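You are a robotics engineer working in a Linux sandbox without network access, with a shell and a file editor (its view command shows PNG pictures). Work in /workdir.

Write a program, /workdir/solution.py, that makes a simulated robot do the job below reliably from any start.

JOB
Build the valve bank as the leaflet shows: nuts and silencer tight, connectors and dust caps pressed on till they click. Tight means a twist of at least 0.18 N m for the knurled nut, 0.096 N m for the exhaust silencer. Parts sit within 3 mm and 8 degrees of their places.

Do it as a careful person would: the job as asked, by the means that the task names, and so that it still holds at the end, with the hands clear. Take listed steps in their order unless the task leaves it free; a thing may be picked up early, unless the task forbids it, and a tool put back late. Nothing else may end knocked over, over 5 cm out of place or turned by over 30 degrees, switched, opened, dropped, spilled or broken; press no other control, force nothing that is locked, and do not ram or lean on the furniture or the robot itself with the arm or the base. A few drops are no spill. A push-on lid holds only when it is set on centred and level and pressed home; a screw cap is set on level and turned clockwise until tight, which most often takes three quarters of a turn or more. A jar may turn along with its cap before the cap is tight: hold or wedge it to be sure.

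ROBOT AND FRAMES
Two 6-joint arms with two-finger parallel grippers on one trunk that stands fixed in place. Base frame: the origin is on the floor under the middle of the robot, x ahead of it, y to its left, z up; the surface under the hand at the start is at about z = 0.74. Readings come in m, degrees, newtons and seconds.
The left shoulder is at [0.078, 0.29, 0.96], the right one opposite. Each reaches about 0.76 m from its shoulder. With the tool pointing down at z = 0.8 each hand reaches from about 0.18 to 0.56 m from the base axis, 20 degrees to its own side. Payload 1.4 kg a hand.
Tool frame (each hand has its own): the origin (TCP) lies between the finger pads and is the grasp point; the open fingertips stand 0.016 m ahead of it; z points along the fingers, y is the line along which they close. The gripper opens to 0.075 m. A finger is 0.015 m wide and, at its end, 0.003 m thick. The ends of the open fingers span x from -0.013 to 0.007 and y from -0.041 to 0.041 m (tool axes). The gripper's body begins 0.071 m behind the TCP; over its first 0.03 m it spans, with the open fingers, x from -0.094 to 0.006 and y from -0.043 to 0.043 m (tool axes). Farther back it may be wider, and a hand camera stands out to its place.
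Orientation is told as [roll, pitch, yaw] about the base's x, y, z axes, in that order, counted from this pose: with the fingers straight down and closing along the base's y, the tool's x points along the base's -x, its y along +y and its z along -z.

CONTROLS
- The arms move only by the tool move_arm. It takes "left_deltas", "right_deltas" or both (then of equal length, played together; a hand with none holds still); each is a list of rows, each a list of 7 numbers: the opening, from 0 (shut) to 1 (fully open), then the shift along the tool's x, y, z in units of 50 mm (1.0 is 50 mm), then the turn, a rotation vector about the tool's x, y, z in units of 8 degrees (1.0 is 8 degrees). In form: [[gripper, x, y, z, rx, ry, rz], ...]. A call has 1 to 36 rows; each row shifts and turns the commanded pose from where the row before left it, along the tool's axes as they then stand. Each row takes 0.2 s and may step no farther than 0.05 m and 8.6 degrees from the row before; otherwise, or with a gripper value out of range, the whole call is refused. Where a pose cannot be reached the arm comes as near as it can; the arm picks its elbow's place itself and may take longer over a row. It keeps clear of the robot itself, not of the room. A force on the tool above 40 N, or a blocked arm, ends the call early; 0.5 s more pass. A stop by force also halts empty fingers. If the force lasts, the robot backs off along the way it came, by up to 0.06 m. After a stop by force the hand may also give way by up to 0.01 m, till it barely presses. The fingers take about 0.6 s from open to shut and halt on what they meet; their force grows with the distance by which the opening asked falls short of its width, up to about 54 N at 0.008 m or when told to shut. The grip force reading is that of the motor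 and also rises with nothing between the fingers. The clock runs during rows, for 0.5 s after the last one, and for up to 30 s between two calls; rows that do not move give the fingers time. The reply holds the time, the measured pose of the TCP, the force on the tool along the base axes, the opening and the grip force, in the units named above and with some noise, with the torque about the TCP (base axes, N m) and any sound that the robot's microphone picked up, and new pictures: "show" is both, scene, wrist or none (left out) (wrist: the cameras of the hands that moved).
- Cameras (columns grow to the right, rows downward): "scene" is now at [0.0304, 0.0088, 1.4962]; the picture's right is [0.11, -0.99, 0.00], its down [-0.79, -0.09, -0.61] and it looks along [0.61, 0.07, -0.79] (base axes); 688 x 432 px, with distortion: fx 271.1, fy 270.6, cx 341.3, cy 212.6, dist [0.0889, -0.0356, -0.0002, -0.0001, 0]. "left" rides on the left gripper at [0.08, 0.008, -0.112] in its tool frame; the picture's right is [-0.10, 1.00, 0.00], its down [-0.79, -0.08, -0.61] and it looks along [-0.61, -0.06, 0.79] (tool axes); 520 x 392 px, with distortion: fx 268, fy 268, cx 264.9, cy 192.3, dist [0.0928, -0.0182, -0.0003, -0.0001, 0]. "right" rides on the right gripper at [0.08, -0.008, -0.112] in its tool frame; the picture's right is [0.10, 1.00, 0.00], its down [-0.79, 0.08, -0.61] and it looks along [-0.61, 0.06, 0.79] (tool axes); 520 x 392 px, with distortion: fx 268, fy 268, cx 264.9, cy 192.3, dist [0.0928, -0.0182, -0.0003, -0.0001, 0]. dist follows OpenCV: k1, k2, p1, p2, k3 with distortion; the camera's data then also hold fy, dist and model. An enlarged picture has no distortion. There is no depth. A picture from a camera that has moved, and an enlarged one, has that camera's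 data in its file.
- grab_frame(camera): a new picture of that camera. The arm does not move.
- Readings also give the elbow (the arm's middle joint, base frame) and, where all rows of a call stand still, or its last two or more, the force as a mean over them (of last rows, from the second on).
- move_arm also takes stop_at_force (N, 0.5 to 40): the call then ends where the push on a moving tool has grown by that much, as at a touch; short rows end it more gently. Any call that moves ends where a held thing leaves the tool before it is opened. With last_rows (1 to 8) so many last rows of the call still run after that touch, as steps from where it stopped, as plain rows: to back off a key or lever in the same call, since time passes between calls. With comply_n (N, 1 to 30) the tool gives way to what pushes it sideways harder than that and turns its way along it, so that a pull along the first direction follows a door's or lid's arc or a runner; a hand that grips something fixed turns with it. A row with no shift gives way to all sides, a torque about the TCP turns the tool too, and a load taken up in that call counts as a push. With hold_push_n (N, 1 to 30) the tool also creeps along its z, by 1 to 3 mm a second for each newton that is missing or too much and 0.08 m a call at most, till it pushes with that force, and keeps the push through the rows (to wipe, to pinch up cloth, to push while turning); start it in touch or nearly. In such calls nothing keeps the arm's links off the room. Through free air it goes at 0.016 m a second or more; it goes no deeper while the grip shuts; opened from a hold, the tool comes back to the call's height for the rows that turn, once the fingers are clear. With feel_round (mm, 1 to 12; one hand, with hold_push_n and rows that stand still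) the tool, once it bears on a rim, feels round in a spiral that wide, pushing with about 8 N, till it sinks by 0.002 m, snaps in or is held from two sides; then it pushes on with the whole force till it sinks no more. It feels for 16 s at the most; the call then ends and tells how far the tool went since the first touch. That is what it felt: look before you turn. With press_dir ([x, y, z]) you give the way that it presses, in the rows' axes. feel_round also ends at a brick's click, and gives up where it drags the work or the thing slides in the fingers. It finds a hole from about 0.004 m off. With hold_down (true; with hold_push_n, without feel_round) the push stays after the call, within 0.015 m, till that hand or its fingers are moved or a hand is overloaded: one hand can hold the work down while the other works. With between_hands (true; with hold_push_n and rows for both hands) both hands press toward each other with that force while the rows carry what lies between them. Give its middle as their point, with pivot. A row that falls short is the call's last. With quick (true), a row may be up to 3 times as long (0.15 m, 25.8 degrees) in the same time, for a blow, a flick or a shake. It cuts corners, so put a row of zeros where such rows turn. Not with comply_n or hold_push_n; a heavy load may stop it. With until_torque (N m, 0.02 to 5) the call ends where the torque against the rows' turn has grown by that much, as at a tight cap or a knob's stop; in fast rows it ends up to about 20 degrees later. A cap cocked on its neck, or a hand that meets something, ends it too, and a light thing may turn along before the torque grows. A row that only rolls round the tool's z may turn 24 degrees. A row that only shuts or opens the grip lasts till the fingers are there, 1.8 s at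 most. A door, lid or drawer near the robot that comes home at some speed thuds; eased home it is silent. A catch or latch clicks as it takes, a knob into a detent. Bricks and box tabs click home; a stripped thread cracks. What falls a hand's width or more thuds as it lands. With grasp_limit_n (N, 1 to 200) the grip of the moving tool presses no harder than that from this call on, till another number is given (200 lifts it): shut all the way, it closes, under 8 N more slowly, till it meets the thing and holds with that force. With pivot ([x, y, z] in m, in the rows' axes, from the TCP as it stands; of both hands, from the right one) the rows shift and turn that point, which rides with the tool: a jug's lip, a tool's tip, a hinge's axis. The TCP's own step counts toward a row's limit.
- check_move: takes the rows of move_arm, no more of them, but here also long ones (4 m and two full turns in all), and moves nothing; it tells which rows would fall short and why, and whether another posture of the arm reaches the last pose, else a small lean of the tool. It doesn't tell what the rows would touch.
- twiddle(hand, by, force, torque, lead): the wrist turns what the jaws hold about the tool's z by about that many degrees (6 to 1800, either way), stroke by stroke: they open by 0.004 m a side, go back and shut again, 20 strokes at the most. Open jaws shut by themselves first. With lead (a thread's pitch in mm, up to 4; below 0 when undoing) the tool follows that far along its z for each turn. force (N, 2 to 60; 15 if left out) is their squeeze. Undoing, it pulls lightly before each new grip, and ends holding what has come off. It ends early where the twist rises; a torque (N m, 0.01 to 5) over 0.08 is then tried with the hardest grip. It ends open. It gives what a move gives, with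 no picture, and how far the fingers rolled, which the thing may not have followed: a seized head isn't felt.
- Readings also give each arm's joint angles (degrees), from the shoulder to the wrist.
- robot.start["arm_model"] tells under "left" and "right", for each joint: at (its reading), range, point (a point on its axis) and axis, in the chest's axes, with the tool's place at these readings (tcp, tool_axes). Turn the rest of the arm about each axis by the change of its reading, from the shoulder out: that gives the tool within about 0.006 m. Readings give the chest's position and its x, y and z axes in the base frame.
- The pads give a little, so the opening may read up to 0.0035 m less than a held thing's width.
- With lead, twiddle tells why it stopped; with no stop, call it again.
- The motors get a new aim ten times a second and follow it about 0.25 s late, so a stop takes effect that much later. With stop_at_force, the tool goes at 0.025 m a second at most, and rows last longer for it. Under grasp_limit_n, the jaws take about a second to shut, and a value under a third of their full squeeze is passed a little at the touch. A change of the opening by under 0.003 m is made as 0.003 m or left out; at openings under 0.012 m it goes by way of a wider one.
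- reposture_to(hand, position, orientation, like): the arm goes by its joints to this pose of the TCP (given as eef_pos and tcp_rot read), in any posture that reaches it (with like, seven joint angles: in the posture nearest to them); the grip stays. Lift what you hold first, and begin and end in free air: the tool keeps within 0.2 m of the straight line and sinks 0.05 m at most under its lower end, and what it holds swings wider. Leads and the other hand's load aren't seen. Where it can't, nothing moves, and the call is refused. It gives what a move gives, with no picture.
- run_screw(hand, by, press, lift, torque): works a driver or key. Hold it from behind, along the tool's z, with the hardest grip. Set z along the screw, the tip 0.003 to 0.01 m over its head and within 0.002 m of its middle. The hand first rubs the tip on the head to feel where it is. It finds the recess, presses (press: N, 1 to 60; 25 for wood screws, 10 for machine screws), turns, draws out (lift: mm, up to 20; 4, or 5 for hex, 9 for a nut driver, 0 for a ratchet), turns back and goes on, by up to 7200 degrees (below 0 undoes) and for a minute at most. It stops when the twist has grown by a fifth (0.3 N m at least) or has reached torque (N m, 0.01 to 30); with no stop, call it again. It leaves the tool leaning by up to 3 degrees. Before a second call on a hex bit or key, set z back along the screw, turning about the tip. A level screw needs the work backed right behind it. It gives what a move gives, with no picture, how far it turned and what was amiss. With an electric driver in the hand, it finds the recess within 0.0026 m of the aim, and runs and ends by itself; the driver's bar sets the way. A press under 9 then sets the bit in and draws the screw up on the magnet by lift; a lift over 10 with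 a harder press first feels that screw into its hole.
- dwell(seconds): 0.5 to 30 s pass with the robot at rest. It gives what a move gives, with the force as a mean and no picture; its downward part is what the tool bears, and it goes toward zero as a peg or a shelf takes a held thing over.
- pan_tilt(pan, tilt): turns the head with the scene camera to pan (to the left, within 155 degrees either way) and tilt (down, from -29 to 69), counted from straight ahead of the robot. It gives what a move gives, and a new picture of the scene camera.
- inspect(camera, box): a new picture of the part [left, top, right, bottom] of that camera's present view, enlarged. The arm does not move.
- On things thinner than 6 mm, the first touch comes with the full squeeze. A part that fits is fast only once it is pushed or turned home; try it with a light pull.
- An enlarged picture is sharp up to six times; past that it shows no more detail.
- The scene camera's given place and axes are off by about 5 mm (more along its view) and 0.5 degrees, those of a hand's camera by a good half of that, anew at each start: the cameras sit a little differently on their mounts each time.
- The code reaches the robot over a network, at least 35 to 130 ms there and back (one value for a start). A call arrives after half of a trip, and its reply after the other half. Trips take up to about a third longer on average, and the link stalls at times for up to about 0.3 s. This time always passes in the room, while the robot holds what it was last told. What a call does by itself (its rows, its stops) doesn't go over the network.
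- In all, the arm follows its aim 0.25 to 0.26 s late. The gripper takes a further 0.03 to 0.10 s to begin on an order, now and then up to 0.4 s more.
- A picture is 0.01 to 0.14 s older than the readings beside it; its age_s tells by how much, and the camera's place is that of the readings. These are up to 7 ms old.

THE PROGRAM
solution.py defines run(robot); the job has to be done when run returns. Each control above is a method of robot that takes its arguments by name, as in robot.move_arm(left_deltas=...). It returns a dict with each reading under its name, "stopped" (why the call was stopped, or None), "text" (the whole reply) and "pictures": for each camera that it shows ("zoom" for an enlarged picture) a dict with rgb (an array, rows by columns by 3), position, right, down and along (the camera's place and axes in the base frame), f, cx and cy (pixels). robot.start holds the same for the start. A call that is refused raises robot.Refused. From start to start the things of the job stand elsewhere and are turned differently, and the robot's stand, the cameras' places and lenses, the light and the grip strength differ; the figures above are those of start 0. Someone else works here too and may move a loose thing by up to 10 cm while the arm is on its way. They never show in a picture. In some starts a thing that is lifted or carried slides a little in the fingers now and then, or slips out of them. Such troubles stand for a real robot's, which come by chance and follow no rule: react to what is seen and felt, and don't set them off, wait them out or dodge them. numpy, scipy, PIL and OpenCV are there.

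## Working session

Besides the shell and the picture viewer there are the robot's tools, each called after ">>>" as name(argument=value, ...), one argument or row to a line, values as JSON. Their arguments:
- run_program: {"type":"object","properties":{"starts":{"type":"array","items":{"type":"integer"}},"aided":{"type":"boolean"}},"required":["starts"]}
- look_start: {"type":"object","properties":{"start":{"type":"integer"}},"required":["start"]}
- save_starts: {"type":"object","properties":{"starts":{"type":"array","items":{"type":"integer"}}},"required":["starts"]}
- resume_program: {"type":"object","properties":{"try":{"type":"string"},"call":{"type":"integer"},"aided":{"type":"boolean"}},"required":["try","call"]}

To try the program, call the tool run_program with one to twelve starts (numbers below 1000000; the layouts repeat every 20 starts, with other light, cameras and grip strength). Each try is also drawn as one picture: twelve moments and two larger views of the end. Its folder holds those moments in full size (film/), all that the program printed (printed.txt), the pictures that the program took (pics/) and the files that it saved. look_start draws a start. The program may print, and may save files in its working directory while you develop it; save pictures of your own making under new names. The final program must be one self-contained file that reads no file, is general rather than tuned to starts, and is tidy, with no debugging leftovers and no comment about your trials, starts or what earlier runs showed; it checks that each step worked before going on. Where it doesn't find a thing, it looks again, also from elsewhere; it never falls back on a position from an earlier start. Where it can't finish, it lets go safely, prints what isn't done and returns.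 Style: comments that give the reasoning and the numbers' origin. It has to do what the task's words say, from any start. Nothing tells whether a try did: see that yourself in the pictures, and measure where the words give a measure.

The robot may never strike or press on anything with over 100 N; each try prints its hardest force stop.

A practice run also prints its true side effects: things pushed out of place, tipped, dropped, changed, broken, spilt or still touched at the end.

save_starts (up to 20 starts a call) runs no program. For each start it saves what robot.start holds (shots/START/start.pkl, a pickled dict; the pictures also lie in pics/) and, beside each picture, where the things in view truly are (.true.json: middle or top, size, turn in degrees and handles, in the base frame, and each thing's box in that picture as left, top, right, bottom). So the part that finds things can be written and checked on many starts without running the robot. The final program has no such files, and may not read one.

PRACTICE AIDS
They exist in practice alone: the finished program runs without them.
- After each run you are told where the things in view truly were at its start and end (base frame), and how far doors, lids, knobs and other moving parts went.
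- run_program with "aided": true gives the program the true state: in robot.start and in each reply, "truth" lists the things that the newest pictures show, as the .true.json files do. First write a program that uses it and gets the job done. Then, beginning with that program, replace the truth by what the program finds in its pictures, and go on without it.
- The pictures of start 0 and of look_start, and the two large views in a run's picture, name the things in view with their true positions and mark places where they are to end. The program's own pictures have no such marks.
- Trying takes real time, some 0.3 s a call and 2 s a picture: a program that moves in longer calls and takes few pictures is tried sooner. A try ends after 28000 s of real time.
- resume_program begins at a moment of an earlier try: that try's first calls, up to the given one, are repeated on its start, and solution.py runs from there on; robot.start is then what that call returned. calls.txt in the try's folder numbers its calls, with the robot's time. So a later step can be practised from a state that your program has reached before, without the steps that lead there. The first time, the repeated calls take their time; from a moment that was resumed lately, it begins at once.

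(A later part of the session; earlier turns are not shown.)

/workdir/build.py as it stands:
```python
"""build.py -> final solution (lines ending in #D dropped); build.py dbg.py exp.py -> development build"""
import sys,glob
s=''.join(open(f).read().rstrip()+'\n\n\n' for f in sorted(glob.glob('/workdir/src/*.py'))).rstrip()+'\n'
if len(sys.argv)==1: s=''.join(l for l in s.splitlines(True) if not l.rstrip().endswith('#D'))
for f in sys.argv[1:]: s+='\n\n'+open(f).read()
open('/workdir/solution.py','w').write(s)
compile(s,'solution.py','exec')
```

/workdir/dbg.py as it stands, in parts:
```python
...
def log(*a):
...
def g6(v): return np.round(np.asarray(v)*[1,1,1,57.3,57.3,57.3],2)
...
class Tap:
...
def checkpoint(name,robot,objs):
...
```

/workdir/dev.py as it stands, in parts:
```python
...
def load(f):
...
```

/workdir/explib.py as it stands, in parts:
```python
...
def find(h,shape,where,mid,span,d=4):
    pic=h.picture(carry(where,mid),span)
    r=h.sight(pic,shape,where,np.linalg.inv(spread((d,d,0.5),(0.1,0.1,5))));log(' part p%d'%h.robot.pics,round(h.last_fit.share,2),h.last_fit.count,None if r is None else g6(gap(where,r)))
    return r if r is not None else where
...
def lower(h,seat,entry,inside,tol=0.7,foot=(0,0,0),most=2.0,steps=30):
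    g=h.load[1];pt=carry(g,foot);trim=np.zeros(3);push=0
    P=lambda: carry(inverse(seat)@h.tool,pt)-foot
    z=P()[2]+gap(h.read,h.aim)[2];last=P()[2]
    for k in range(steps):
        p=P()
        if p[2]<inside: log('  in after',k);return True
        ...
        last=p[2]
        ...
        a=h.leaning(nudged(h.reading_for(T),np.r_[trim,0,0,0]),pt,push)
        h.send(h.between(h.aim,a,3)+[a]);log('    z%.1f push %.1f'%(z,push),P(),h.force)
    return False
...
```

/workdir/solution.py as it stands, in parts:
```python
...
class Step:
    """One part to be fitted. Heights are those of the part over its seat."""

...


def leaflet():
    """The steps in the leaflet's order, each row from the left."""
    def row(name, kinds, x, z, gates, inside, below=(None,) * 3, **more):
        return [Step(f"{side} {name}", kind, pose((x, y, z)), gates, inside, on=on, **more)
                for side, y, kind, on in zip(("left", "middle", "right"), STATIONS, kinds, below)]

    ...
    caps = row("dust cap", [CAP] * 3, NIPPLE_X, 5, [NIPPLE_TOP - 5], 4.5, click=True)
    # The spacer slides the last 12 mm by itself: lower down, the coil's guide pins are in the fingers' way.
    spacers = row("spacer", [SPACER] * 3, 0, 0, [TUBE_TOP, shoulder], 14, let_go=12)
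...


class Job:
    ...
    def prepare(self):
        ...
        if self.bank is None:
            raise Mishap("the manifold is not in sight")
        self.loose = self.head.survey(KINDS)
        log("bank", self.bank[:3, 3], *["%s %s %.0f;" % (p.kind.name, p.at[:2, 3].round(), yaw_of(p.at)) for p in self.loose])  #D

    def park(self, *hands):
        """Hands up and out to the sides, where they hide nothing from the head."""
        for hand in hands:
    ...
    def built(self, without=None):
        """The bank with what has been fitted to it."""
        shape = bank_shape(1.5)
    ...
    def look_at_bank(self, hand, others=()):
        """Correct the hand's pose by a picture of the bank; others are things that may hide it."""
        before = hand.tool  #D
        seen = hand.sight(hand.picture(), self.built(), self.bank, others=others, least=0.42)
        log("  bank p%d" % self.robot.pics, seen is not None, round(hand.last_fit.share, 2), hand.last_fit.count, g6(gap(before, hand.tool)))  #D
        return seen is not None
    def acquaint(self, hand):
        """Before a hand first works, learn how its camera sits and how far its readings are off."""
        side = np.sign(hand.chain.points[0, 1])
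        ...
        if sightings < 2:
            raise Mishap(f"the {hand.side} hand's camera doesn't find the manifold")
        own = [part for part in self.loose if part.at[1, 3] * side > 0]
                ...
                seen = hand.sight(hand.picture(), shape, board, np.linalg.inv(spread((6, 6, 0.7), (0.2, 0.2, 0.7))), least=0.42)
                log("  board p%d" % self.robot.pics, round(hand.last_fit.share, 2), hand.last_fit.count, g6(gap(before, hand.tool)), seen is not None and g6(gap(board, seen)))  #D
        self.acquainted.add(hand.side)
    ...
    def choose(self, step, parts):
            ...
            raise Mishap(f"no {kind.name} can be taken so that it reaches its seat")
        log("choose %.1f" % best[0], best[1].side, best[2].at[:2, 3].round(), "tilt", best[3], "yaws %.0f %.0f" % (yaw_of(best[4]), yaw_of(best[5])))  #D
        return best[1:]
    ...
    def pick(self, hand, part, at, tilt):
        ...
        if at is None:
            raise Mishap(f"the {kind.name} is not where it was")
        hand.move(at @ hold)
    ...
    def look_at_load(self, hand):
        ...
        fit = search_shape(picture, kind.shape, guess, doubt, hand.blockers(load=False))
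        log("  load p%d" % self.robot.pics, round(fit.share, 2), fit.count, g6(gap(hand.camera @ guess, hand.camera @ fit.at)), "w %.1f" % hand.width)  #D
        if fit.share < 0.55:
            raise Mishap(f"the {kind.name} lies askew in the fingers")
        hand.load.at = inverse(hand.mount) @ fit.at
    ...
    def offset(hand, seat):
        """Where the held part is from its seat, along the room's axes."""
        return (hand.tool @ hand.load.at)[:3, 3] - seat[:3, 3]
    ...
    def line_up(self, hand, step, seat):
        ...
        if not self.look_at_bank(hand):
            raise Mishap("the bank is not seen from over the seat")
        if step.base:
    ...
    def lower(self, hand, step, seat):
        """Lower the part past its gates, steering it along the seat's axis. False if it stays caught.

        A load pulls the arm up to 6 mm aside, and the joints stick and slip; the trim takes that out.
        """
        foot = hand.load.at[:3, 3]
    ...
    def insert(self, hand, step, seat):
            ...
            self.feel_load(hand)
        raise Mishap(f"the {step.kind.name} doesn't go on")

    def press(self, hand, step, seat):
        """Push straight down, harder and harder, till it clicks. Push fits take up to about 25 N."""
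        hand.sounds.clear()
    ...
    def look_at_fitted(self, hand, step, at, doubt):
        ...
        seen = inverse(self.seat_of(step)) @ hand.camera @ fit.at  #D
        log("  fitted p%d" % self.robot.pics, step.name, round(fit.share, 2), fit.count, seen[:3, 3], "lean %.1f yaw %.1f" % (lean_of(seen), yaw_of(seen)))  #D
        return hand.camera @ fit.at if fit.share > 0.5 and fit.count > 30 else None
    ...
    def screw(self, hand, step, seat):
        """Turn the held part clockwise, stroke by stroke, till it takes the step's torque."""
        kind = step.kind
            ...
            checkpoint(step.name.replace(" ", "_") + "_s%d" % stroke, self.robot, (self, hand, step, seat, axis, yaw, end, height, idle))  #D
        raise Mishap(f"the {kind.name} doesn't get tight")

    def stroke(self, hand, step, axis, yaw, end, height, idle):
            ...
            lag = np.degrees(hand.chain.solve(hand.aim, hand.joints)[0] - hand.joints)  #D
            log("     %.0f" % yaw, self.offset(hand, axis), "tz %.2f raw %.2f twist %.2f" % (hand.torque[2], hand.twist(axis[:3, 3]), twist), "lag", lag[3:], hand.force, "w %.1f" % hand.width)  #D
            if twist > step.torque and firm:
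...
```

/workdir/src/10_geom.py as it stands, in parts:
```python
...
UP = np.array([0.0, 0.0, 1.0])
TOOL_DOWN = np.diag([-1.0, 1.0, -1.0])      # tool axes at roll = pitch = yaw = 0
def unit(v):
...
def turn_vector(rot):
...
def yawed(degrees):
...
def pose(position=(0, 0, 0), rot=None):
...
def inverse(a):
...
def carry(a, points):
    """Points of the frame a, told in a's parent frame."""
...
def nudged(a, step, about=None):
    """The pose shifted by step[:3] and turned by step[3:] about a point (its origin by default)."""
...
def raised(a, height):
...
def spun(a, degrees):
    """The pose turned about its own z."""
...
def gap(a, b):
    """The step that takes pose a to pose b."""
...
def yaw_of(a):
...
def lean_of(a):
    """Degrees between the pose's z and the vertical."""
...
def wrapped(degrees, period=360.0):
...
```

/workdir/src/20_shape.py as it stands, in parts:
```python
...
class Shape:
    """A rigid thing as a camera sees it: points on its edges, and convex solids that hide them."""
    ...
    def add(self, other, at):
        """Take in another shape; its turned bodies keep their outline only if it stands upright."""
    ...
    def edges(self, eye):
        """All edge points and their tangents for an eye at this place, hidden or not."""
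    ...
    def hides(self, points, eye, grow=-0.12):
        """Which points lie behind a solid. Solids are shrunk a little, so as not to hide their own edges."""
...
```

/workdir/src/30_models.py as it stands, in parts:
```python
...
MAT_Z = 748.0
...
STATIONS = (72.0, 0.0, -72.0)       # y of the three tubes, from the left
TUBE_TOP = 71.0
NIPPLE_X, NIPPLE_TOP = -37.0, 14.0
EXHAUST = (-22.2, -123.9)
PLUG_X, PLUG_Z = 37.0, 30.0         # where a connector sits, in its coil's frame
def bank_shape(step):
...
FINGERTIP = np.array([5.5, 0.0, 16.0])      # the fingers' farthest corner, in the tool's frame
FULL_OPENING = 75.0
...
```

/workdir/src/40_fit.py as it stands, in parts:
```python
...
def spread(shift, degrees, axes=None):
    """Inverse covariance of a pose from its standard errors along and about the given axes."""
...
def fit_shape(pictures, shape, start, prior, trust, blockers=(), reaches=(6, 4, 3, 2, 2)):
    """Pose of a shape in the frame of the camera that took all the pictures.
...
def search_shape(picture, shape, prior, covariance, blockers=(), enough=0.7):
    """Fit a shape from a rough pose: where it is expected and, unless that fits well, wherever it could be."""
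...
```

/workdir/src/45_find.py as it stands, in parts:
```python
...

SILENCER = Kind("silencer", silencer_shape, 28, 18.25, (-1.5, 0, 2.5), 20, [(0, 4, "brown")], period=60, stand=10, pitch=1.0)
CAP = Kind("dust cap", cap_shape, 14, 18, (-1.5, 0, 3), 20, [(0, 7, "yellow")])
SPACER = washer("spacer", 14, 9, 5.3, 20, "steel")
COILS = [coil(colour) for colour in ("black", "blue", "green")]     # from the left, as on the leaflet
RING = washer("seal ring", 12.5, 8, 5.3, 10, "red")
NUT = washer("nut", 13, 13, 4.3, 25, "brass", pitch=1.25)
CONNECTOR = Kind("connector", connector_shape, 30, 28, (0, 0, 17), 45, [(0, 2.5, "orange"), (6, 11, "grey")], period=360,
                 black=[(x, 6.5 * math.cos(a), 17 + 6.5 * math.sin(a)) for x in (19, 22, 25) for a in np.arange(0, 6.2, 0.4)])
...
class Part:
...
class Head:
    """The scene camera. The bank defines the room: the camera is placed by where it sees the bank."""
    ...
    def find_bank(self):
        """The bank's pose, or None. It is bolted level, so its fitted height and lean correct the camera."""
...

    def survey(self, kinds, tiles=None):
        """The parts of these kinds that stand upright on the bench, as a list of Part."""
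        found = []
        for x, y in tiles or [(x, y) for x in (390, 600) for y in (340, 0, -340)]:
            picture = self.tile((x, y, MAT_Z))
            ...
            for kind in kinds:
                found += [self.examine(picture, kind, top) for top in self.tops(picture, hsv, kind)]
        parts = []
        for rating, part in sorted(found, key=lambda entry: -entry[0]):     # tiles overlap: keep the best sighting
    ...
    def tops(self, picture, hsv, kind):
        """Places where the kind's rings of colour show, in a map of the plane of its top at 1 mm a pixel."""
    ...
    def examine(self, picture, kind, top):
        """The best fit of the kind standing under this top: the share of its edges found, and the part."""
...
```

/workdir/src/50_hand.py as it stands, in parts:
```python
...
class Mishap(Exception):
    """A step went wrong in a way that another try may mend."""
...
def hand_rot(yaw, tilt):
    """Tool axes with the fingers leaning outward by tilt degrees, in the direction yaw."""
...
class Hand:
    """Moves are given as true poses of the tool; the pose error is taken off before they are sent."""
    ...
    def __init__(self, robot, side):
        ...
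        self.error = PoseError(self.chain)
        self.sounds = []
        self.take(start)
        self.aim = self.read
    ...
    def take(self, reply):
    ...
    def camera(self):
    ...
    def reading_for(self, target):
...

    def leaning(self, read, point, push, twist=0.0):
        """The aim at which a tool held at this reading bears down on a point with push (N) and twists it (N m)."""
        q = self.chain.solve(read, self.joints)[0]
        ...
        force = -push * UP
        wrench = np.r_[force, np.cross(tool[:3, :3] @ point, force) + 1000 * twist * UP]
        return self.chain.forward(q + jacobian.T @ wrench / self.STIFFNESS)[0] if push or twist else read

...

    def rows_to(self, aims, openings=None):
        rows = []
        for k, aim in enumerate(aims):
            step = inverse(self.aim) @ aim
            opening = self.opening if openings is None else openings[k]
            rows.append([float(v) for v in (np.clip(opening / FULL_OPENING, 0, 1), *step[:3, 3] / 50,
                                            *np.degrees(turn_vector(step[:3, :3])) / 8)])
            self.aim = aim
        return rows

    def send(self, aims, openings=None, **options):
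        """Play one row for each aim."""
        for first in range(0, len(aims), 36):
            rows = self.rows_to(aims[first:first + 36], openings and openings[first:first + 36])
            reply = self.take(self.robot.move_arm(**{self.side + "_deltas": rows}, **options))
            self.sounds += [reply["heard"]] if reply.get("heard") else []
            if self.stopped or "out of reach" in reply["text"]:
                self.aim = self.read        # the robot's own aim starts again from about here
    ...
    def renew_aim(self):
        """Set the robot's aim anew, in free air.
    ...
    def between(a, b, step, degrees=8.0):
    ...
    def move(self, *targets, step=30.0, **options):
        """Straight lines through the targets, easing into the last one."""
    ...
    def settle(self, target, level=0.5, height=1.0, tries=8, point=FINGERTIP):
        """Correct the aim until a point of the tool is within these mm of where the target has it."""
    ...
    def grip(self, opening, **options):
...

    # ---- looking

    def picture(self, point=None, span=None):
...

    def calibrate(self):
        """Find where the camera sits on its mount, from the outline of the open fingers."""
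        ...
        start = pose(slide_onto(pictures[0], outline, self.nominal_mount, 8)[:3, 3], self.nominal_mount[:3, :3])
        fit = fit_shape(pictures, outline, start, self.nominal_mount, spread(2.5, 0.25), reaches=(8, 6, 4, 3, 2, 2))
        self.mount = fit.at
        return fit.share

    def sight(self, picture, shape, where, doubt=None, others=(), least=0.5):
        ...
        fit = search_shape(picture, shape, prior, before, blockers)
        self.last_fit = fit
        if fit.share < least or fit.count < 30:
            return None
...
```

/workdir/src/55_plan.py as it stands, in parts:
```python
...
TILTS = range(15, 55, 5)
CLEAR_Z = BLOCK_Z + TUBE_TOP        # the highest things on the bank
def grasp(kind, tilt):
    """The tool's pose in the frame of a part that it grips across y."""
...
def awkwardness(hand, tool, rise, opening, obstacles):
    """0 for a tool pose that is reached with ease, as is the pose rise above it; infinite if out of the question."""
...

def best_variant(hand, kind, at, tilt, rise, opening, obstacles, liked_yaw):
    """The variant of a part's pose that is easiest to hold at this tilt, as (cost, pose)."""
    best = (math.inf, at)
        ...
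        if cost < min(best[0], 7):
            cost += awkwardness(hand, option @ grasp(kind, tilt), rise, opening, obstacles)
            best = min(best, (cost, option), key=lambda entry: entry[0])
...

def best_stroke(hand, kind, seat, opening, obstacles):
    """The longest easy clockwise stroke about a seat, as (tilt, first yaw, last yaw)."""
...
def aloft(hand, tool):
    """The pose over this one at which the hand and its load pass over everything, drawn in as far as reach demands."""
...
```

View /workdir/tmp/a.png

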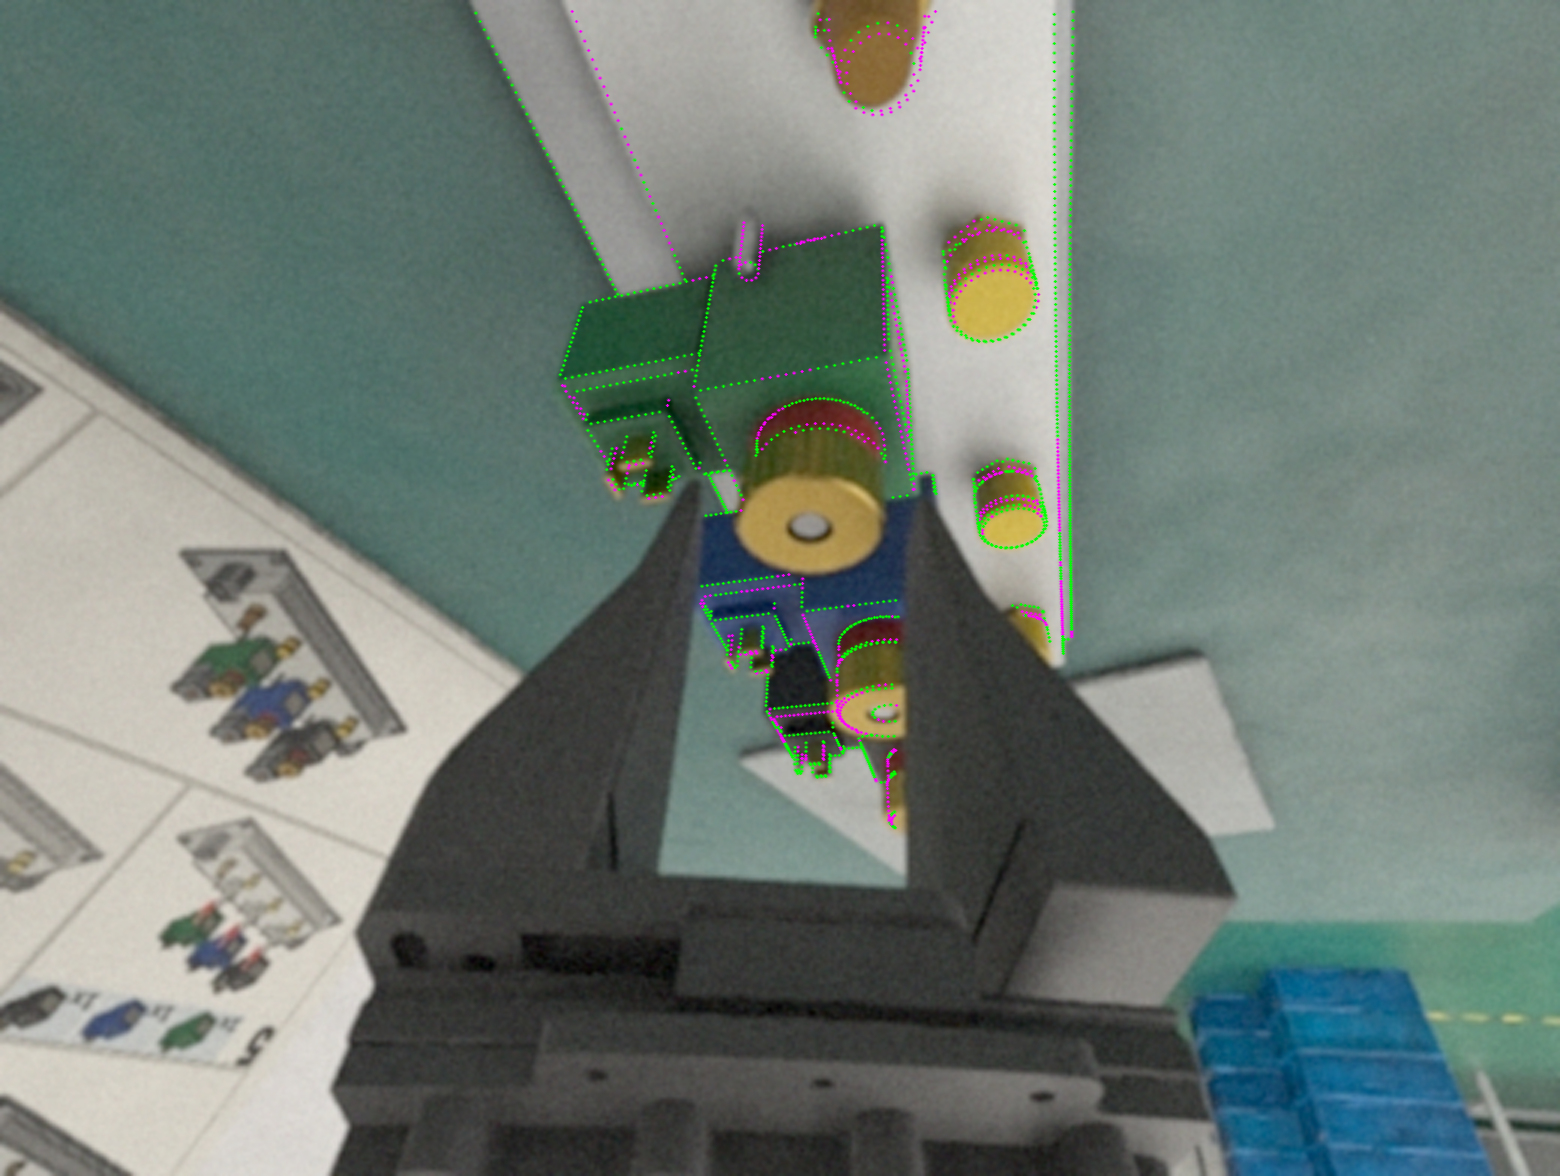

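```bash
cd /workdir && cp -r src src_ctx3
python3 - <<'E'
import re
p='/workdir/src/55_plan.py';s=open(p).read()
s=s.replace('''def best_variant(hand, kind, at, tilt, rise, opening, obstacles, liked_yaw):
    """The variant of a part's pose that is easiest to hold at this tilt, as (cost, pose)."""''','''def best_variant(hand, kind, at, hold, rise, opening, obstacles, liked_yaw):
    """The variant of a part's pose that is easiest to reach with the tool at hold in its frame, as (cost, pose)."""''')
s=s.replace("cost += awkwardness(hand, option @ grasp(kind, tilt), rise, opening, obstacles)","cost += awkwardness(hand, option @ hold, rise, opening, obstacles)")
s=s.replace('''def best_stroke(''','''def heading(hand, at):
    """The yaw in which the arm reaches out to a pose."""
    x, y = at[:2, 3] - hand.chain.points[0, :2]
    return math.degrees(math.atan2(y, x))


def best_stroke(''')
open(p,'w').write(s)

p='/workdir/src/50_hand.py';s=open(p).read()
s=s.replace('''            rows = self.rows_to(aims[first:first + 36], openings and openings[first:first + 36])
            reply = self.take(self.robot.move_arm(**{self.side + "_deltas": rows}, **options))
            self.sounds += [reply["heard"]] if reply.get("heard") else []
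''','''            rows, aim = self.rows_to(aims[first:first + 36])
            reply = self.take(self.robot.move_arm(**{self.side + "_deltas": rows}, **options))
            self.aim = aim
            self.clicked |= any(word in str(reply.get("heard")) for word in ("snap", "click"))
''')
s=s.replace('''    def rows_to(self, aims, openings=None):
        rows = []
        for k, aim in enumerate(aims):
            step = inverse(self.aim) @ aim
            opening = self.opening if openings is None else openings[k]
            rows.append([float(v) for v in (np.clip(opening / FULL_OPENING, 0, 1), *step[:3, 3] / 50,
                                            *np.degrees(turn_vector(step[:3, :3])) / 8)])
            self.aim = aim
        return rows

    def send(self, aims, openings=None, **options):''','''    def row(self, a, b):
        step = inverse(a) @ b
        return [float(v) for v in (min(self.opening / FULL_OPENING, 1), *step[:3, 3] / 50, *np.degrees(turn_vector(step[:3, :3])) / 8)]

    def send(self, aims, **options):''')
s=s.replace('''            rows, aim = self.rows_to(aims[first:first + 36])
''','''            batch = aims[first:first + 36]
            rows = [self.row(a, b) for a, b in zip([self.aim] + batch, batch)]
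''').replace("            self.aim = aim\n            self.clicked","            self.aim = batch[-1]\n            self.clicked")
s=s.replace("        self.sounds = []\n","        self.clicked = False\n")
s=s.replace('''    # ---- looking
''','''    def holds(self):
        """Whether the load is still there. The pads give by up to 3.5 mm; a hexagon's corners add 2.8 mm."""
        if self.load and not -4 < self.width - self.load.kind.width < 3.5:
            self.load = None
        return self.load is not None

    def relax(self):
        """Take the aim back to where the hand is, so that it doesn't spring when it lets go."""
        for _ in range(2):
            if np.linalg.norm(gap(self.aim, self.read) * (1, 1, 1, 200, 200, 200)) > 5:
                self.send(self.between(self.aim, self.read, 15, 4) + [self.read])

    def rise(self, height):
        self.move(raised(self.tool, height / 3), raised(self.tool, height), step=12)

    def let_go(self):
        self.relax()
        self.load = None
        self.grip(self.width + 11)

    def wiggle(self, radius):
        """Circle the aim. The joints' friction and give take up about half of the radius."""
        centre = self.aim
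        angles = np.linspace(0, 4 * np.pi, 17)
        radii = radius * np.minimum(1, np.minimum(angles, 4 * np.pi - angles) / np.pi)
        self.send([nudged(centre, np.r_[r * math.cos(a), r * math.sin(a), 0, 0, 0, 0]) for r, a in zip(radii, angles)])
        log("    wiggle", radius)  #D

    # ---- looking
''')
s=s.replace('''    def leaning(self, read, point, push, twist=0.0):
        """The aim at which a tool held at this reading bears down on a point with push (N) and twists it (N m)."""''','''    def leaning(self, read, point, push):
        """The aim at which a tool held at this reading bears straight down with push (N) at a point of its own."""''')
s=s.replace("force) + 1000 * twist * UP]","force)]").replace("if push or twist else read","if push else read")
open(p,'w').write(s)

p='/workdir/src/45_find.py';s=open(p).read()
s=s.replace('''    def survey(self, kinds, tiles=None):
        """The parts of these kinds that stand upright on the bench, as a list of Part."""
        found = []
        for x, y in tiles or [(x, y) for x in (390, 600) for y in (340, 0, -340)]:''','''    def survey(self, kinds, built, bank):
        """The parts of these kinds that stand upright on the bench, as a list of Part."""
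        found, back = [], inverse(bank)
        for x, y in [(x, y) for x in (390, 600) for y in (340, 0, -340)]:''')
s=s.replace('''                found += [self.examine(picture, kind, top) for top in self.tops(picture, hsv, kind)]''','''                found += [self.examine(picture, kind, top) for top in self.tops(picture, hsv, kind)
                          if not built.hides(carry(back, [top]), carry(back, self.camera[:3, 3]), 3.0)[0]]''')
open(p,'w').write(s)
E
cat > src/60_job.py <<'E'
# ---------------------------------------------------------------- the job

class Step:
    """One part to be fitted. Heights are those of the part over its seat."""

    def __init__(self, name, kind, seat, gates, inside, let_go=0.0, torque=None, click=False, on=None):
        self.name, self.kind = name, kind
        self.seat = seat                # in the frame of the bank, or of the base's part
        self.base = None
        self.gates = gates              # where it meets an edge on its way down, the highest first
        self.inside = inside            # below this it has passed them all
        self.let_go = let_go
        self.torque, self.click = torque, click
        self.on = on                    # the step that has to be done first
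        self.hand = None                # the hand that has taken its part
        self.ways = []                  # the (hand, tilt) of each try
        self.engaged = False            # the part is past its gates
        self.wary = False               # its thread has resisted: turn it only in short steps
        self.fast = not (torque or click)       # tight, clicked or in need of neither
        self.at = None                  # its pose in the room, once it is fitted


def leaflet():
    """The steps in the leaflet's order, each row from the left."""
    def row(name, kinds, x, z, gates, inside, below=(None,) * 3, **more):
        return [Step(f"{side} {name}", kind, pose((x, y, z)), gates, inside, on=on, **more)
                for side, y, kind, on in zip(("left", "middle", "right"), STATIONS, kinds, below)]

    shoulder = 58.7         # where the tube widens under its thread
    # The torques are those asked for, 0.096 and 0.18 N m, and 0.12 or more for the reading's friction.
    silencer = Step("silencer", SILENCER, pose((*EXHAUST, 0)), [8], 6.0, torque=0.22)
    caps = row("dust cap", [CAP] * 3, NIPPLE_X, 5, [NIPPLE_TOP - 5], 4.5, click=True)
    # The spacer slides the last 12 mm by itself: lower down, the coil's guide pins are in the fingers' way.
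    spacers = row("spacer", [SPACER] * 3, 0, 0, [TUBE_TOP, shoulder], 14, let_go=12)
    coils = row("coil", COILS, 0, 9, [TUBE_TOP - 9, shoulder - 9], 2.0, spacers)
    rings = row("seal ring", [RING] * 3, 0, 51, [TUBE_TOP - 51, shoulder - 51], 2.0, coils)
    nuts = row("nut", [NUT] * 3, 0, 59, [TUBE_TOP - 59], 9.0, rings, torque=0.34)
    connectors = row("connector", [CONNECTOR] * 3, 0, 0, [14, 4.8], 9.0, nuts, click=True)
    for connector, base in zip(connectors, coils):      # a coil has some play between its pins
        connector.base, connector.seat = base, pose((PLUG_X, 0, PLUG_Z))
    return [silencer, *caps, *spacers, *coils, *rings, *nuts, *connectors]


class Job:
    TRIES = 6

    def __init__(self, robot):
        self.robot = robot
        self.hands = [Hand(robot, side) for side in ("left", "right")]
        self.steps = leaflet()
        self.head = self.bank = None
        self.loose = []                 # the parts on the bench
        self.surveyed = False           # whether that list can be trusted
        self.acquainted = set()

    # ---- knowing the room

    def survey(self):
        self.park(*self.hands)
        if self.bank is None:
            self.head = Head(self.robot)
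            self.bank = self.head.find_bank()
            if self.bank is None:
                raise Mishap("the manifold is not in sight")
        self.loose = self.head.survey({step.kind for step in self.steps if step.at is None}, self.built(), self.bank)
        self.surveyed = True
        log("survey p%d" % self.robot.pics, self.bank[:3, 3], len(self.loose), *["%s %s %.0f;" % (p.kind.name, p.at[:2, 3].round(), yaw_of(p.at)) for p in self.loose])  #D

    def park(self, *hands):
        """Hands up and out to the sides, where they hide nothing from the head."""
        for hand in hands:
            home = pose((260, math.copysign(460, hand.chain.points[0, 1]), 1003), TOOL_DOWN)
            if np.linalg.norm(gap(hand.tool, home)[:3]) > 60:
                hand.move(aloft(hand, hand.tool), home, step=45)

    def built(self, without=None):
        """The bank with what has been fitted to it."""
        shape = bank_shape(1.5)
        for done in self.steps:
            if done.at is not None and done is not without:
                shape.add(done.kind.rough, inverse(self.bank) @ done.at)
        return shape

    def obstacles(self, without=None):
        things = [(self.built(), self.bank)] + [(part.kind.rough, part.at) for part in self.loose if part is not without]
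        return np.vstack([carry(at, shape.edges(np.array([-500.0, 0, 500]))[0]) for shape, at in things])

    def look_at_bank(self, hand, others=()):
        """Correct the hand's pose by a picture of the bank; others are things that may hide it."""
        before = hand.tool  #D
        seen = hand.sight(hand.picture(), self.built(), self.bank, others=others, least=0.42)
        log("  bank p%d" % self.robot.pics, seen is not None, round(hand.last_fit.share, 2), hand.last_fit.count, g6(gap(before, hand.tool)))  #D
        return seen is not None

    def acquaint(self, hand):
        """Before a hand first works, learn how its camera sits and how far its readings are off."""
        side = np.sign(hand.chain.points[0, 1])
        views = [((430, 130 * side, 930), -25 * side, 10), ((470, 0, 900), -35 * side, 30), ((470, 60 * side, 890), 15 * side, 15)]
        hand.opening = FULL_OPENING
        sightings = 0
        for number, (place, yaw, tilt) in enumerate(views):
            hand.move(pose(place, hand_rot(yaw, tilt)), step=45)
            if number == 0:
                hand.calibrate()
                log("calibrate", hand.side, g6(gap(inverse(hand.nominal_mount), inverse(hand.mount))))  #D
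            sightings += self.look_at_bank(hand)
        if sightings < 2:
            raise Mishap(f"the {hand.side} hand's camera doesn't find the manifold")
        own = [part for part in self.loose if part.at[1, 3] * side > 0]
        if own:
            board = pose((*np.mean([part.at[:2, 3] for part in own], axis=0), MAT_Z))
            shape = Shape()
            for part in own:
                shape.add(part.kind.rough, inverse(board) @ part.at)
            for yaw, tilt in ((-15 * side, 10), (20 * side, 30)):
                hand.move(pose(board[:3, 3] + (-25, 0, 150), hand_rot(yaw, tilt)), step=45)
                before = hand.tool  #D
                hand.sight(hand.picture(), shape, board, np.linalg.inv(spread((6, 6, 0.7), (0.2, 0.2, 0.7))), least=0.42)
                log("  board p%d" % self.robot.pics, round(hand.last_fit.share, 2), hand.last_fit.count, g6(gap(before, hand.tool)))  #D
        self.acquainted.add(hand.side)

    # ---- choosing

    def seat_of(self, step):
        return (step.base.at if step.base else self.bank) @ step.seat

    def best_seat(self, hand, step, hold, obstacles):
        """The turn of the seat that is easiest to reach with this hold, as (cost, pose)."""
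        above = raised(self.seat_of(step), step.let_go)
        cost, to = best_variant(hand, step.kind, above, hold, CLEAR_Z + 12 - above[2, 3], step.kind.width + 10,
                                obstacles, 30 if step.torque else 0)
        return cost, raised(to, -step.let_go)

    def choose(self, step):
        """The easiest way to do a step, as (hand, part, tilt, the turn of the part's pose to grip it by)."""
        kind, best = step.kind, (math.inf,)
        for part in self.loose:
            if part.kind is not kind:
                continue
            obstacles = self.obstacles(without=part)
            for hand in self.hands:
                if part.at[1, 3] * np.sign(hand.chain.points[0, 1]) < -130:
                    continue
                for tilt in TILTS:
                    # Steep views are better, near parts go first, and what has failed gives way to something new.
                    cost = 0.15 * tilt + 0.01 * part.at[0, 3] + 3 * step.ways.count((hand, tilt))
                    hold = grasp(kind, tilt)
                    if cost < best[0]:
                        more, at = best_variant(hand, kind, part.at, hold, kind.height + 15, kind.width + 16,
                                                obstacles, heading(hand, part.at))
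                        cost += more
                    if cost < best[0]:
                        cost += self.best_seat(hand, step, hold, obstacles)[0]
                        best = min(best, (cost, hand, part, tilt, at), key=lambda entry: entry[0])
        if best[0] == math.inf:
            raise Mishap(f"no {kind.name} is found that can be taken to its seat")
        log("choose %.1f" % best[0], best[1].side, best[2].at[:2, 3].round(), "tilt", best[3], "yaw %.0f" % yaw_of(best[4]))  #D
        return best[1:]

    # ---- taking a part

    def look_at_part(self, hand, kind, at, error, span):
        """The pose of a part that stands within about error mm of at."""
        doubt = np.linalg.inv(spread((error, error, 0.5), (0.2, 0.2, error if kind.period else 0.01)))
        picture = hand.picture(carry(at, kind.middle), span)
        seen = hand.sight(picture, kind.shape, at, doubt, least=0.6)
        log("  part p%d" % self.robot.pics, round(hand.last_fit.share, 2), hand.last_fit.count, seen is not None and g6(gap(at, seen)))  #D
        if seen is None:
            raise Mishap(f"the {kind.name} is not where it was")
        return seen

    def fetch(self, step):
        """Pick up a part for this step. It may have been moved, so the hand looks as it comes down."""
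        if not self.surveyed:
            self.survey()
        hand, part, tilt, at = self.choose(step)
        self.park(*[other for other in self.hands if other is not hand])
        if hand.side not in self.acquainted:
            self.acquaint(hand)
        kind, hold = part.kind, grasp(part.kind, tilt)
        hand.opening = kind.width + 16
        over = kind.height - kind.hold[2] + 12
        hand.move(aloft(hand, hand.tool), aloft(hand, at @ hold), raised(at @ hold, over), step=40)
        hand.renew_aim()
        at = self.look_at_part(hand, kind, at, 6, kind.width + 80)
        hand.move(raised(at @ hold, over), raised(at @ hold, 4), step=15)
        at = self.look_at_part(hand, kind, at, 1.5, kind.width + 45)
        hand.move(at @ hold)
        step.ways.append((hand, tilt))
        self.take_hold(hand, kind, at, hold, 1.0, 0.9)
        self.loose.remove(part)
        step.hand, step.source = hand, at
        hand.rise(25)
        self.look_at_load(hand)

    @staticmethod
    def take_hold(hand, kind, at, hold, level, height):
        """Shut the fingers, which stand round a part, once they are within these mm of their place."""
        hand.settle(at @ hold, level, height)
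        log("  settle", carry(at @ hold, FINGERTIP) - carry(hand.tool, FINGERTIP))  #D
        held = Part(kind, inverse(hand.tool) @ at)
        hand.grip(0, grasp_limit_n=kind.squeeze)
        hand.load = held
        if not hand.holds():
            raise Mishap(f"the fingers have missed the {kind.name}")

    def look_at_load(self, hand):
        """Measure how the part lies in the fingers: it may have slid."""
        kind = hand.load.kind
        if not hand.holds():
            raise Mishap(f"the {kind.name} has left the fingers")
        guess = hand.mount @ hand.load.at
        picture = hand.picture(carry(hand.camera @ guess, kind.middle), kind.width + 45)
        for shift, degrees in ((2, 4), (4, 12)):
            doubt = np.linalg.inv(spread(shift, (degrees, degrees, degrees if kind.period else 0.01), guess[:3, :3]))
            fit = search_shape(picture, kind.shape, guess, doubt, hand.blockers(load=False))
            log("  load p%d" % self.robot.pics, round(fit.share, 2), fit.count, g6(gap(hand.camera @ guess, hand.camera @ fit.at)), "w %.1f" % hand.width)  #D
            if fit.share > 0.6:
                hand.load.at = inverse(hand.mount) @ fit.at
                return
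        raise Mishap(f"the {kind.name} lies askew in the fingers")

    def put_back(self, hand, step):
        """Set the part down where it came from, to take it afresh."""
        kind, hold = step.kind, inverse(hand.load.at)
        at = best_variant(hand, kind, raised(step.source, 3), hold, 20, kind.width + 10, self.obstacles(), heading(hand, step.source))[1]
        hand.move(aloft(hand, hand.tool), aloft(hand, at @ hold), raised(at @ hold, 12 + kind.stand), step=30)
        hand.settle(raised(at @ hold, 2 + kind.stand), 1.0, 1.5)
        hand.settle(raised(at @ hold, -2), 1.0, 1.0, 4)
        hand.let_go()
        hand.rise(kind.height + 10)
        step.hand, self.surveyed = None, False

    # ---- setting it on

    @staticmethod
    def tool_for(hand, seat, height):
        return raised(seat, height) @ inverse(hand.load.at)

    @staticmethod
    def offset(hand, seat):
        """Where the held part is from its seat, along the room's axes."""
        return (hand.tool @ hand.load.at)[:3, 3] - seat[:3, 3]

    def reachable_seat(self, hand, step):
        """The seat to take the held part to; a part that has slid too far for any is put back."""
        cost, seat = self.best_seat(hand, step, inverse(hand.load.at), self.obstacles())
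        if cost == math.inf:
            self.put_back(hand, step)
            raise Mishap(f"the {step.kind.name} can't be set on as it lies in the fingers")
        return seat

    def set_on(self, hand, step):
        """Take the held part over its seat, look from there, and lower it past its gates."""
        seat = self.reachable_seat(hand, step)
        over = self.tool_for(hand, seat, max(step.gates[0] + 12, step.kind.stand + CLEAR_Z + 10 - seat[2, 3]))
        hand.move(aloft(hand, hand.tool), aloft(hand, over), over, step=35)
        self.look_at_bank(hand)
        hand.clicked = False
        for _ in range(2):
            hand.move(self.tool_for(hand, seat, step.gates[0] + 10), step=20)
            if not self.look_at_bank(hand):
                raise Mishap("the bank is not seen from over the seat")
            if step.base:
                self.measure_again(hand, step.base)
            self.look_at_load(hand)
            seat = self.reachable_seat(hand, step)
            if self.lower(hand, step, seat):
                step.engaged = True
                return
        raise Mishap(f"the {step.kind.name} doesn't go on")

    def lower(self, hand, step, seat):
        """Lower the part past its gates, steering it along the seat's axis. False if it stays caught.

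        A load pulls the arm up to 6 mm aside, and the joints stick and slip; the trim takes that out.
        """
        foot = hand.load.at[:3, 3]
        trim, push, stalls, waits = np.zeros(3), 0.0, 0, 0
        last = self.offset(hand, seat)[2]
        height = last + gap(hand.read, hand.aim)[2]
        for _ in range(50):
            *aside, z = self.offset(hand, seat)
            log("    z%.1f push %.1f" % (height, push), self.offset(hand, seat), trim[:2], hand.force)  #D
            if z < step.inside:
                return True
            # Once it is on the tube or in the hole, these guide it.
            guided = z < step.gates[0] - 3
            trim[:2] = np.clip(trim[:2] - (0.2 if guided else 0.65) * np.array(aside), -10, 10)
            stalls = stalls + 1 if height < z - 4.4 and last - z < 0.3 else 0
            push = min(push + 0.7, 2.1) if stalls else max(push - 0.7, 0.0)
            waits += 1
            if guided or waits > 4 or math.hypot(*aside) < 0.9 + 0.5 * max(0.0, z - step.gates[0] - 3):
                free = min([z - gate for gate in step.gates if gate < z + 2] + [z - step.let_go + 3])
                stride = float(np.clip(free - 4, 1.5, 12))
                height, waits = max(height - stride, z - 3.5 - stride), min(waits, 3)
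            last = z
            aim = nudged(hand.reading_for(self.tool_for(hand, seat, height)), np.r_[trim, 0, 0, 0])
            aim = hand.leaning(aim, foot, push)
            hand.send(hand.between(hand.aim, aim, 5) + [aim])
            if stalls in (3, 5):
                hand.wiggle(stalls + 1)
            elif stalls > 6:
                break
        return False

    def press(self, hand, step):
        """Push straight down, harder and harder, till it clicks. Push fits take up to about 25 N."""
        hand.grip(0, grasp_limit_n=step.kind.squeeze * 1.7)
        try:
            for force in range(4, 34, 3):
                if hand.clicked:
                    break
                aim = hand.leaning(hand.read, hand.load.at[:3, 3], force)
                hand.send(hand.between(hand.aim, aim, 8, 3) + [aim] * 2)
                log("    press", force, self.offset(hand, self.seat_of(step)), hand.force, hand.clicked, "w %.1f" % hand.width)  #D
        finally:
            step.fast |= hand.clicked

    # ---- checking

    def look_at_fitted(self, hand, step, at, heights=(0,)):
        """The pose of the step's part, looked for near these heights over at; None if it isn't on the seat's axis."""
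        kind, reach = step.kind, max(heights)
        picture = hand.picture(carry(raised(at, reach / 2), kind.middle), kind.width + 50 + reach)
        back = inverse(hand.camera)
        doubt = np.linalg.inv(spread((1, 1, 2.5), (2, 2, 8 if kind.period else 0.01), back[:3, :3]))
        blockers = hand.blockers() + [(self.built(without=step), back @ self.bank, -0.3)]
        yaws = (0, 20, 40) if reach and kind is SILENCER else (0,)
        fits = [search_shape(picture, kind.shape, back @ spun(raised(at, height), yaw), doubt, blockers)
                for height in heights for yaw in yaws]
        fit = max(fits, key=lambda fit: fit.share * (fit.count > 30))
        # Only its size tells its distance, so it is slid along the line of sight onto the axis.
        seen = hand.camera @ fit.at
        sight = unit(carry(seen, kind.middle) - hand.camera[:3, 3])
        slide = (at - seen)[:2, 3] @ sight[:2] / (sight[:2] @ sight[:2])
        seen[:3, 3] += slide * sight
        rel = inverse(self.seat_of(step)) @ seen  #D
        log("  fitted p%d" % self.robot.pics, step.name, round(fit.share, 2), fit.count, rel[:3, 3], "slide %.1f lean %.1f yaw %.1f" % (slide, lean_of(seen), yaw_of(rel)))  #D
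        on_axis = abs(slide) < 6 and np.linalg.norm((at - seen)[:2, 3]) < 3
        return seen if fit.share > 0.5 and fit.count > 30 and on_axis else None

    def measure_again(self, hand, step):
        """A coil that its nut has pulled upright may also have turned a little between its pins."""
        seen = self.look_at_fitted(hand, step, step.at)
        step.at = pose(step.at[:3, 3], yawed(yaw_of(step.at if seen is None else seen)))

    def accept(self, step, seen):
        """Mark the step done if its part is fast, and seen well within the 3 mm and 8 degrees allowed."""
        seat = self.seat_of(step)
        if seen is None or not step.fast or seen[2, 3] - seat[2, 3] > 2 or lean_of(seen) > 5:
            return False
        if step.kind.period == 360 and abs(wrapped(yaw_of(seen) - yaw_of(seat))) > 6:
            return False
        # Till its nut is tight, a coil leans back by a degree or two.
        step.at = pose(seat[:3, 3], seen[:3, :3] if step.kind in COILS else yawed(yaw_of(seen)))
        return True

    # ---- screwing

    def screw(self, hand, step):
        """Turn the held part clockwise, stroke by stroke, till it takes the step's torque."""
        kind, axis, obstacles = step.kind, pose(self.seat_of(step)[:3, 3]), self.obstacles()
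        opening = kind.width + 14
        tilt, first, last = best_stroke(hand, kind, axis, opening, obstacles)
        if kind.period:                     # whole sixths of a turn bring the fingers back onto flats
            first = last + (first - last + 10) // kind.period * kind.period
        log("  stroke", tilt, first, last)  #D
        hold = raised(grasp(kind, tilt), kind.height / 10 if kind is NUT else 0.5)
        height = self.offset(hand, axis)[2]
        yaw = end = yaw_of(hand.tool @ hand.load.at)        # the first stroke is made as the part is held
        while end - 10 > last and awkwardness(hand, self.tool_for(hand, spun(axis, end - 10), height), 10, opening, obstacles) < 5:
            end -= 10
        idle = []
        for stroke in range(45):
            self.stroke(hand, step, axis, yaw, end, height, idle)
            if step.fast:
                return
            height = max(height - kind.pitch * (yaw - end) / 360, 0.0)
            hand.let_go()
            hand.opening = opening
            hand.move(*[spun(raised(axis, height), a) @ hold for a in np.linspace(end, first, 2 + int(abs(first - end) / 8))[1:]])
            if stroke % 4 == 0 or height < 2.0:
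                hand.renew_aim()
                at = spun(raised(axis, height), end)
                self.look_at_bank(hand, [(kind.rough, at)])
                seen = self.look_at_fitted(hand, step, at)
                if seen is None:
                    raise Mishap(f"the {kind.name} is not seen on its thread")
                height, end = seen[2, 3] - axis[2, 3], yaw_of(seen)
            yaw = first + (wrapped(end - first + 15, kind.period) - 15 if kind.period else 0)
            at, end = spun(raised(axis, height), yaw), last
            if abs(yaw - first) > 3:
                hand.move(at @ hold)
            self.take_hold(hand, kind, at, hold, 1.5, 1.8)
        raise Mishap(f"the {kind.name} doesn't get tight")

    def stroke(self, hand, step, axis, yaw, end, height, idle):
        """Turn the held part from yaw to end, or till it is tight.

        The torque grows by 0.04 N m a degree once the part is home. The light grip of the long turns
        slips at about the torque that is wanted; the last of it is given with a firm one, in small steps.
        """
        twist, firm = 0.0, False
        while yaw > end + 1 and not step.fast:
            snug = twist > 0.12
            if snug and not firm:
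                hand.grip(0, grasp_limit_n=45)
                firm = True
            way = min(yaw - end, 2.5 if snug else 8 if firm else 20 if height < 1.2 or step.wary else 180)
            z = self.offset(hand, axis)[2]
            aims = [hand.leaning(hand.reading_for(self.tool_for(hand, spun(axis, a), z)), hand.load.at[:3, 3], 2.0)
                    for a in np.linspace(yaw, yaw - way, 1 + math.ceil(way / 7.8))[1:]]
            hand.send(hand.between(hand.aim, aims[0], 10) + aims[1:] + aims[-1:])
            yaw -= way
            # The joints' own friction shows in the torque; it is what the free turns took.
            if height > 2.5:
                idle.append(hand.twist(axis[:3, 3]))
            twist = hand.twist(axis[:3, 3]) - (np.median(idle) if idle else 0.1)
            log("     %.0f" % yaw, self.offset(hand, axis), "raw %.2f twist %.2f" % (hand.twist(axis[:3, 3]), twist), hand.force, "w %.1f" % hand.width)  #D
            step.wary |= twist > 0.15
            step.fast = firm and twist > step.torque

    # ---- one step

    def look_at_seat(self, hand, step):
        """After a mishap: the pose of the part if it is on its tube, nipple or thread, at whatever height."""
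        kind, obstacles = step.kind, self.obstacles()
        holds = [grasp(kind, tilt) for tilt in TILTS]
        _, seat, hold = min(((*self.best_seat(hand, step, hold, obstacles), hold) for hold in holds), key=lambda entry: entry[0])
        view = raised(seat @ hold, step.gates[0] + kind.height + 10)
        hand.opening = kind.width + 16
        hand.move(aloft(hand, hand.tool), aloft(hand, view), view, step=30)
        self.look_at_bank(hand)
        return self.look_at_fitted(hand, step, seat, np.arange(0, step.gates[0] + 3, 5))

    def take_up(self, hand, step, seen):
        """Grip a part again that is on its seat's axis but not yet as it should be."""
        kind, obstacles = step.kind, self.obstacles()
        holds = [grasp(kind, tilt) for tilt in TILTS]
        options = [(*best_variant(hand, kind, seen, hold, kind.height + 10, kind.width + 14, obstacles, 30 if step.torque else 0), hold)
                   for hold in holds]
        cost, at, hold = min(options, key=lambda entry: entry[0])
        if cost == math.inf:
            raise Mishap(f"the {kind.name} can't be gripped where it sits")
        hand.opening = kind.width + 14
        hand.move(raised(at @ hold, kind.height + 10), at @ hold, step=12)
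        self.take_hold(hand, kind, at, hold, 1.2, 1.2)
        hand.clicked = False
        step.engaged = bool(step.torque or step.click) and self.offset(hand, self.seat_of(step))[2] < step.inside
        step.fast = not (step.torque or step.click)
        if not step.engaged:
            hand.rise(20)

    def fit(self, step):
        """One try at a step, from wherever an earlier try has left its part."""
        hand = step.hand
        if hand and not hand.load:
            seen = self.look_at_seat(hand, step)
            if self.accept(step, seen):
                return
            if seen is not None:
                self.take_up(hand, step, seen)
        if not (hand and hand.load):
            step.hand, step.engaged = None, False
            self.fetch(step)
        hand = step.hand
        if not step.engaged:
            self.set_on(hand, step)
        checkpoint(step.name.replace(" ", "_") + "_in", self.robot, self)  #D
        if step.torque:
            self.screw(hand, step)
        elif step.click:
            self.press(hand, step)
        seat = pose(self.seat_of(step)[:3, 3], yawed(yaw_of(hand.tool @ hand.load.at)))
        hand.let_go()
        hand.rise(22)
        self.look_at_bank(hand, [(step.kind.rough, seat)])
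        if not self.accept(step, self.look_at_fitted(hand, step, seat)):
            raise Mishap(f"the {step.kind.name} " + ("is not seen in its place" if step.fast else "hasn't clicked"))
        if step.kind is NUT:
            self.measure_again(hand, step.on.on)

    def get_clear(self, step, keep):
        """After a mishap: raise the hands. A part that is still in the air is kept or put back."""
        for hand in self.hands:
            hand.relax()
            hand.grip(hand.opening)
            if hand.opening == 0 and (step.engaged or not hand.holds()):
                hand.let_go()
            if carry(hand.tool, FINGERTIP)[2] < CLEAR_Z + 20:
                hand.rise(30)
            hand.move(aloft(hand, hand.tool), step=15)
            hand.renew_aim()
            if hand.load and not keep:
                self.put_back(hand, step)
        step.wary |= step.engaged
        self.surveyed &= any(hand.load for hand in self.hands)

    def do(self, step):
        """Try a step till it has worked; the last round only clears the hands away."""
        for attempt in range(self.TRIES + 1):
            try:
                if attempt:
                    self.get_clear(step, keep=attempt % 2 == 1 and attempt < self.TRIES)
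                if attempt < self.TRIES:
                    self.fit(step)
                return
            except (Mishap, self.robot.Refused) as mishap:
                print(f"{step.name}: {mishap}")
                log("MISHAP [%d]" % self.robot.n, step.name, mishap)  #D
                checkpoint("mishap%d" % self.robot.n, self.robot, self)  #D


def run(robot):
    job = Job(robot)
    for step in job.steps:
        if step.on is None or step.on.at is not None:
            job.do(step)
    for hand in job.hands:
        try:
            job.park(hand)
        except (Mishap, robot.Refused) as mishap:
            print(f"The {hand.side} hand is not back at its side: {mishap}")
    undone = [step.name for step in job.steps if step.at is None]
    print("Not done: " + ", ".join(undone) if undone else "The valve bank is built.")
E
sed -i 's/^        self.hand = None                # the hand that has taken its part/        self.hand = None                # the hand that has taken its part\n        self.source = None              # where that part stood/' src/60_job.py
python3 - <<'E'
p='/workdir/src/50_hand.py';s=open(p).read()
s=s.replace('''        fit = fit_shape(pictures, outline, start, self.nominal_mount, spread(2.5, 0.25), reaches=(8, 6, 4, 3, 2, 2))
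        self.mount = fit.at
        return fit.share
''','''        self.mount = fit_shape(pictures, outline, start, self.nominal_mount, spread(2.5, 0.25), reaches=(8, 6, 4, 3, 2, 2)).at
''')
s=s.replace("        self.last_fit = fit\n","        self.last_fit = fit  #D\n")
open(p,'w').write(s)
E
cat > exp11.py <<'E'
def overturn(job,step,hand):
    kind=step.kind;seat=job.seat_of(step);tilt,first,last=best_stroke(hand,kind,seat,kind.width+14,job.obstacles())
    yaw=30+(wrapped(yaw_of(step.at)-30,60) if kind.period else 0);axis=pose(seat[:3,3]);at=spun(axis,yaw);hold=grasp(kind,tilt);hand.opening=kind.width+14
    hand.move(aloft(hand,hand.tool),aloft(hand,at@hold),raised(at@hold,30));hand.renew_aim();job.look_at_bank(hand)
    hand.move(at@hold,step=10);hand.settle(at@hold,1,1);hand.grip(0,grasp_limit_n=200);hand.load=Part(kind,inverse(hand.tool)@at)
    try:
        for y in np.arange(yaw-3,yaw-40,-3):
            a=hand.reading_for(job.tool_for(hand,spun(axis,y),0));hand.send(hand.between(hand.aim,a,10)+[a]);log('   over %.0f twist %.2f w %.1f'%(y,hand.twist(axis[:3,3]),hand.width))
    except Mishap as e: log(e)
    hand.let_go();hand.rise(30)
def go(robot,job,over=False):
    for step in job.steps:
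        if step.at is None and (step.on is None or step.on.at is not None):
            log('====',step.name,'[%d]'%robot.n,max(h.reply['clock'] for h in job.hands))
            job.do(step);checkpoint(step.name.replace(' ','_'),robot,job)
    if over:
        job.park(job.hands[0]);overturn(job,job.steps[0],job.hands[1]);overturn(job,job.steps[15],job.hands[1])
    job.park(*job.hands)
    print('undone',[s.name for s in job.steps if s.at is None])
def run(robot):
    robot=Tap(robot);go(robot,Job(robot),True)
E
python3 build.py dbg.py exp11.py && grep -n "sounds\|openings" src/*.py; python3 -c "
import pyflakes" 2>&1 | tail -1
```

```text
ModuleNotFoundError: No module named 'pyflakes'
```

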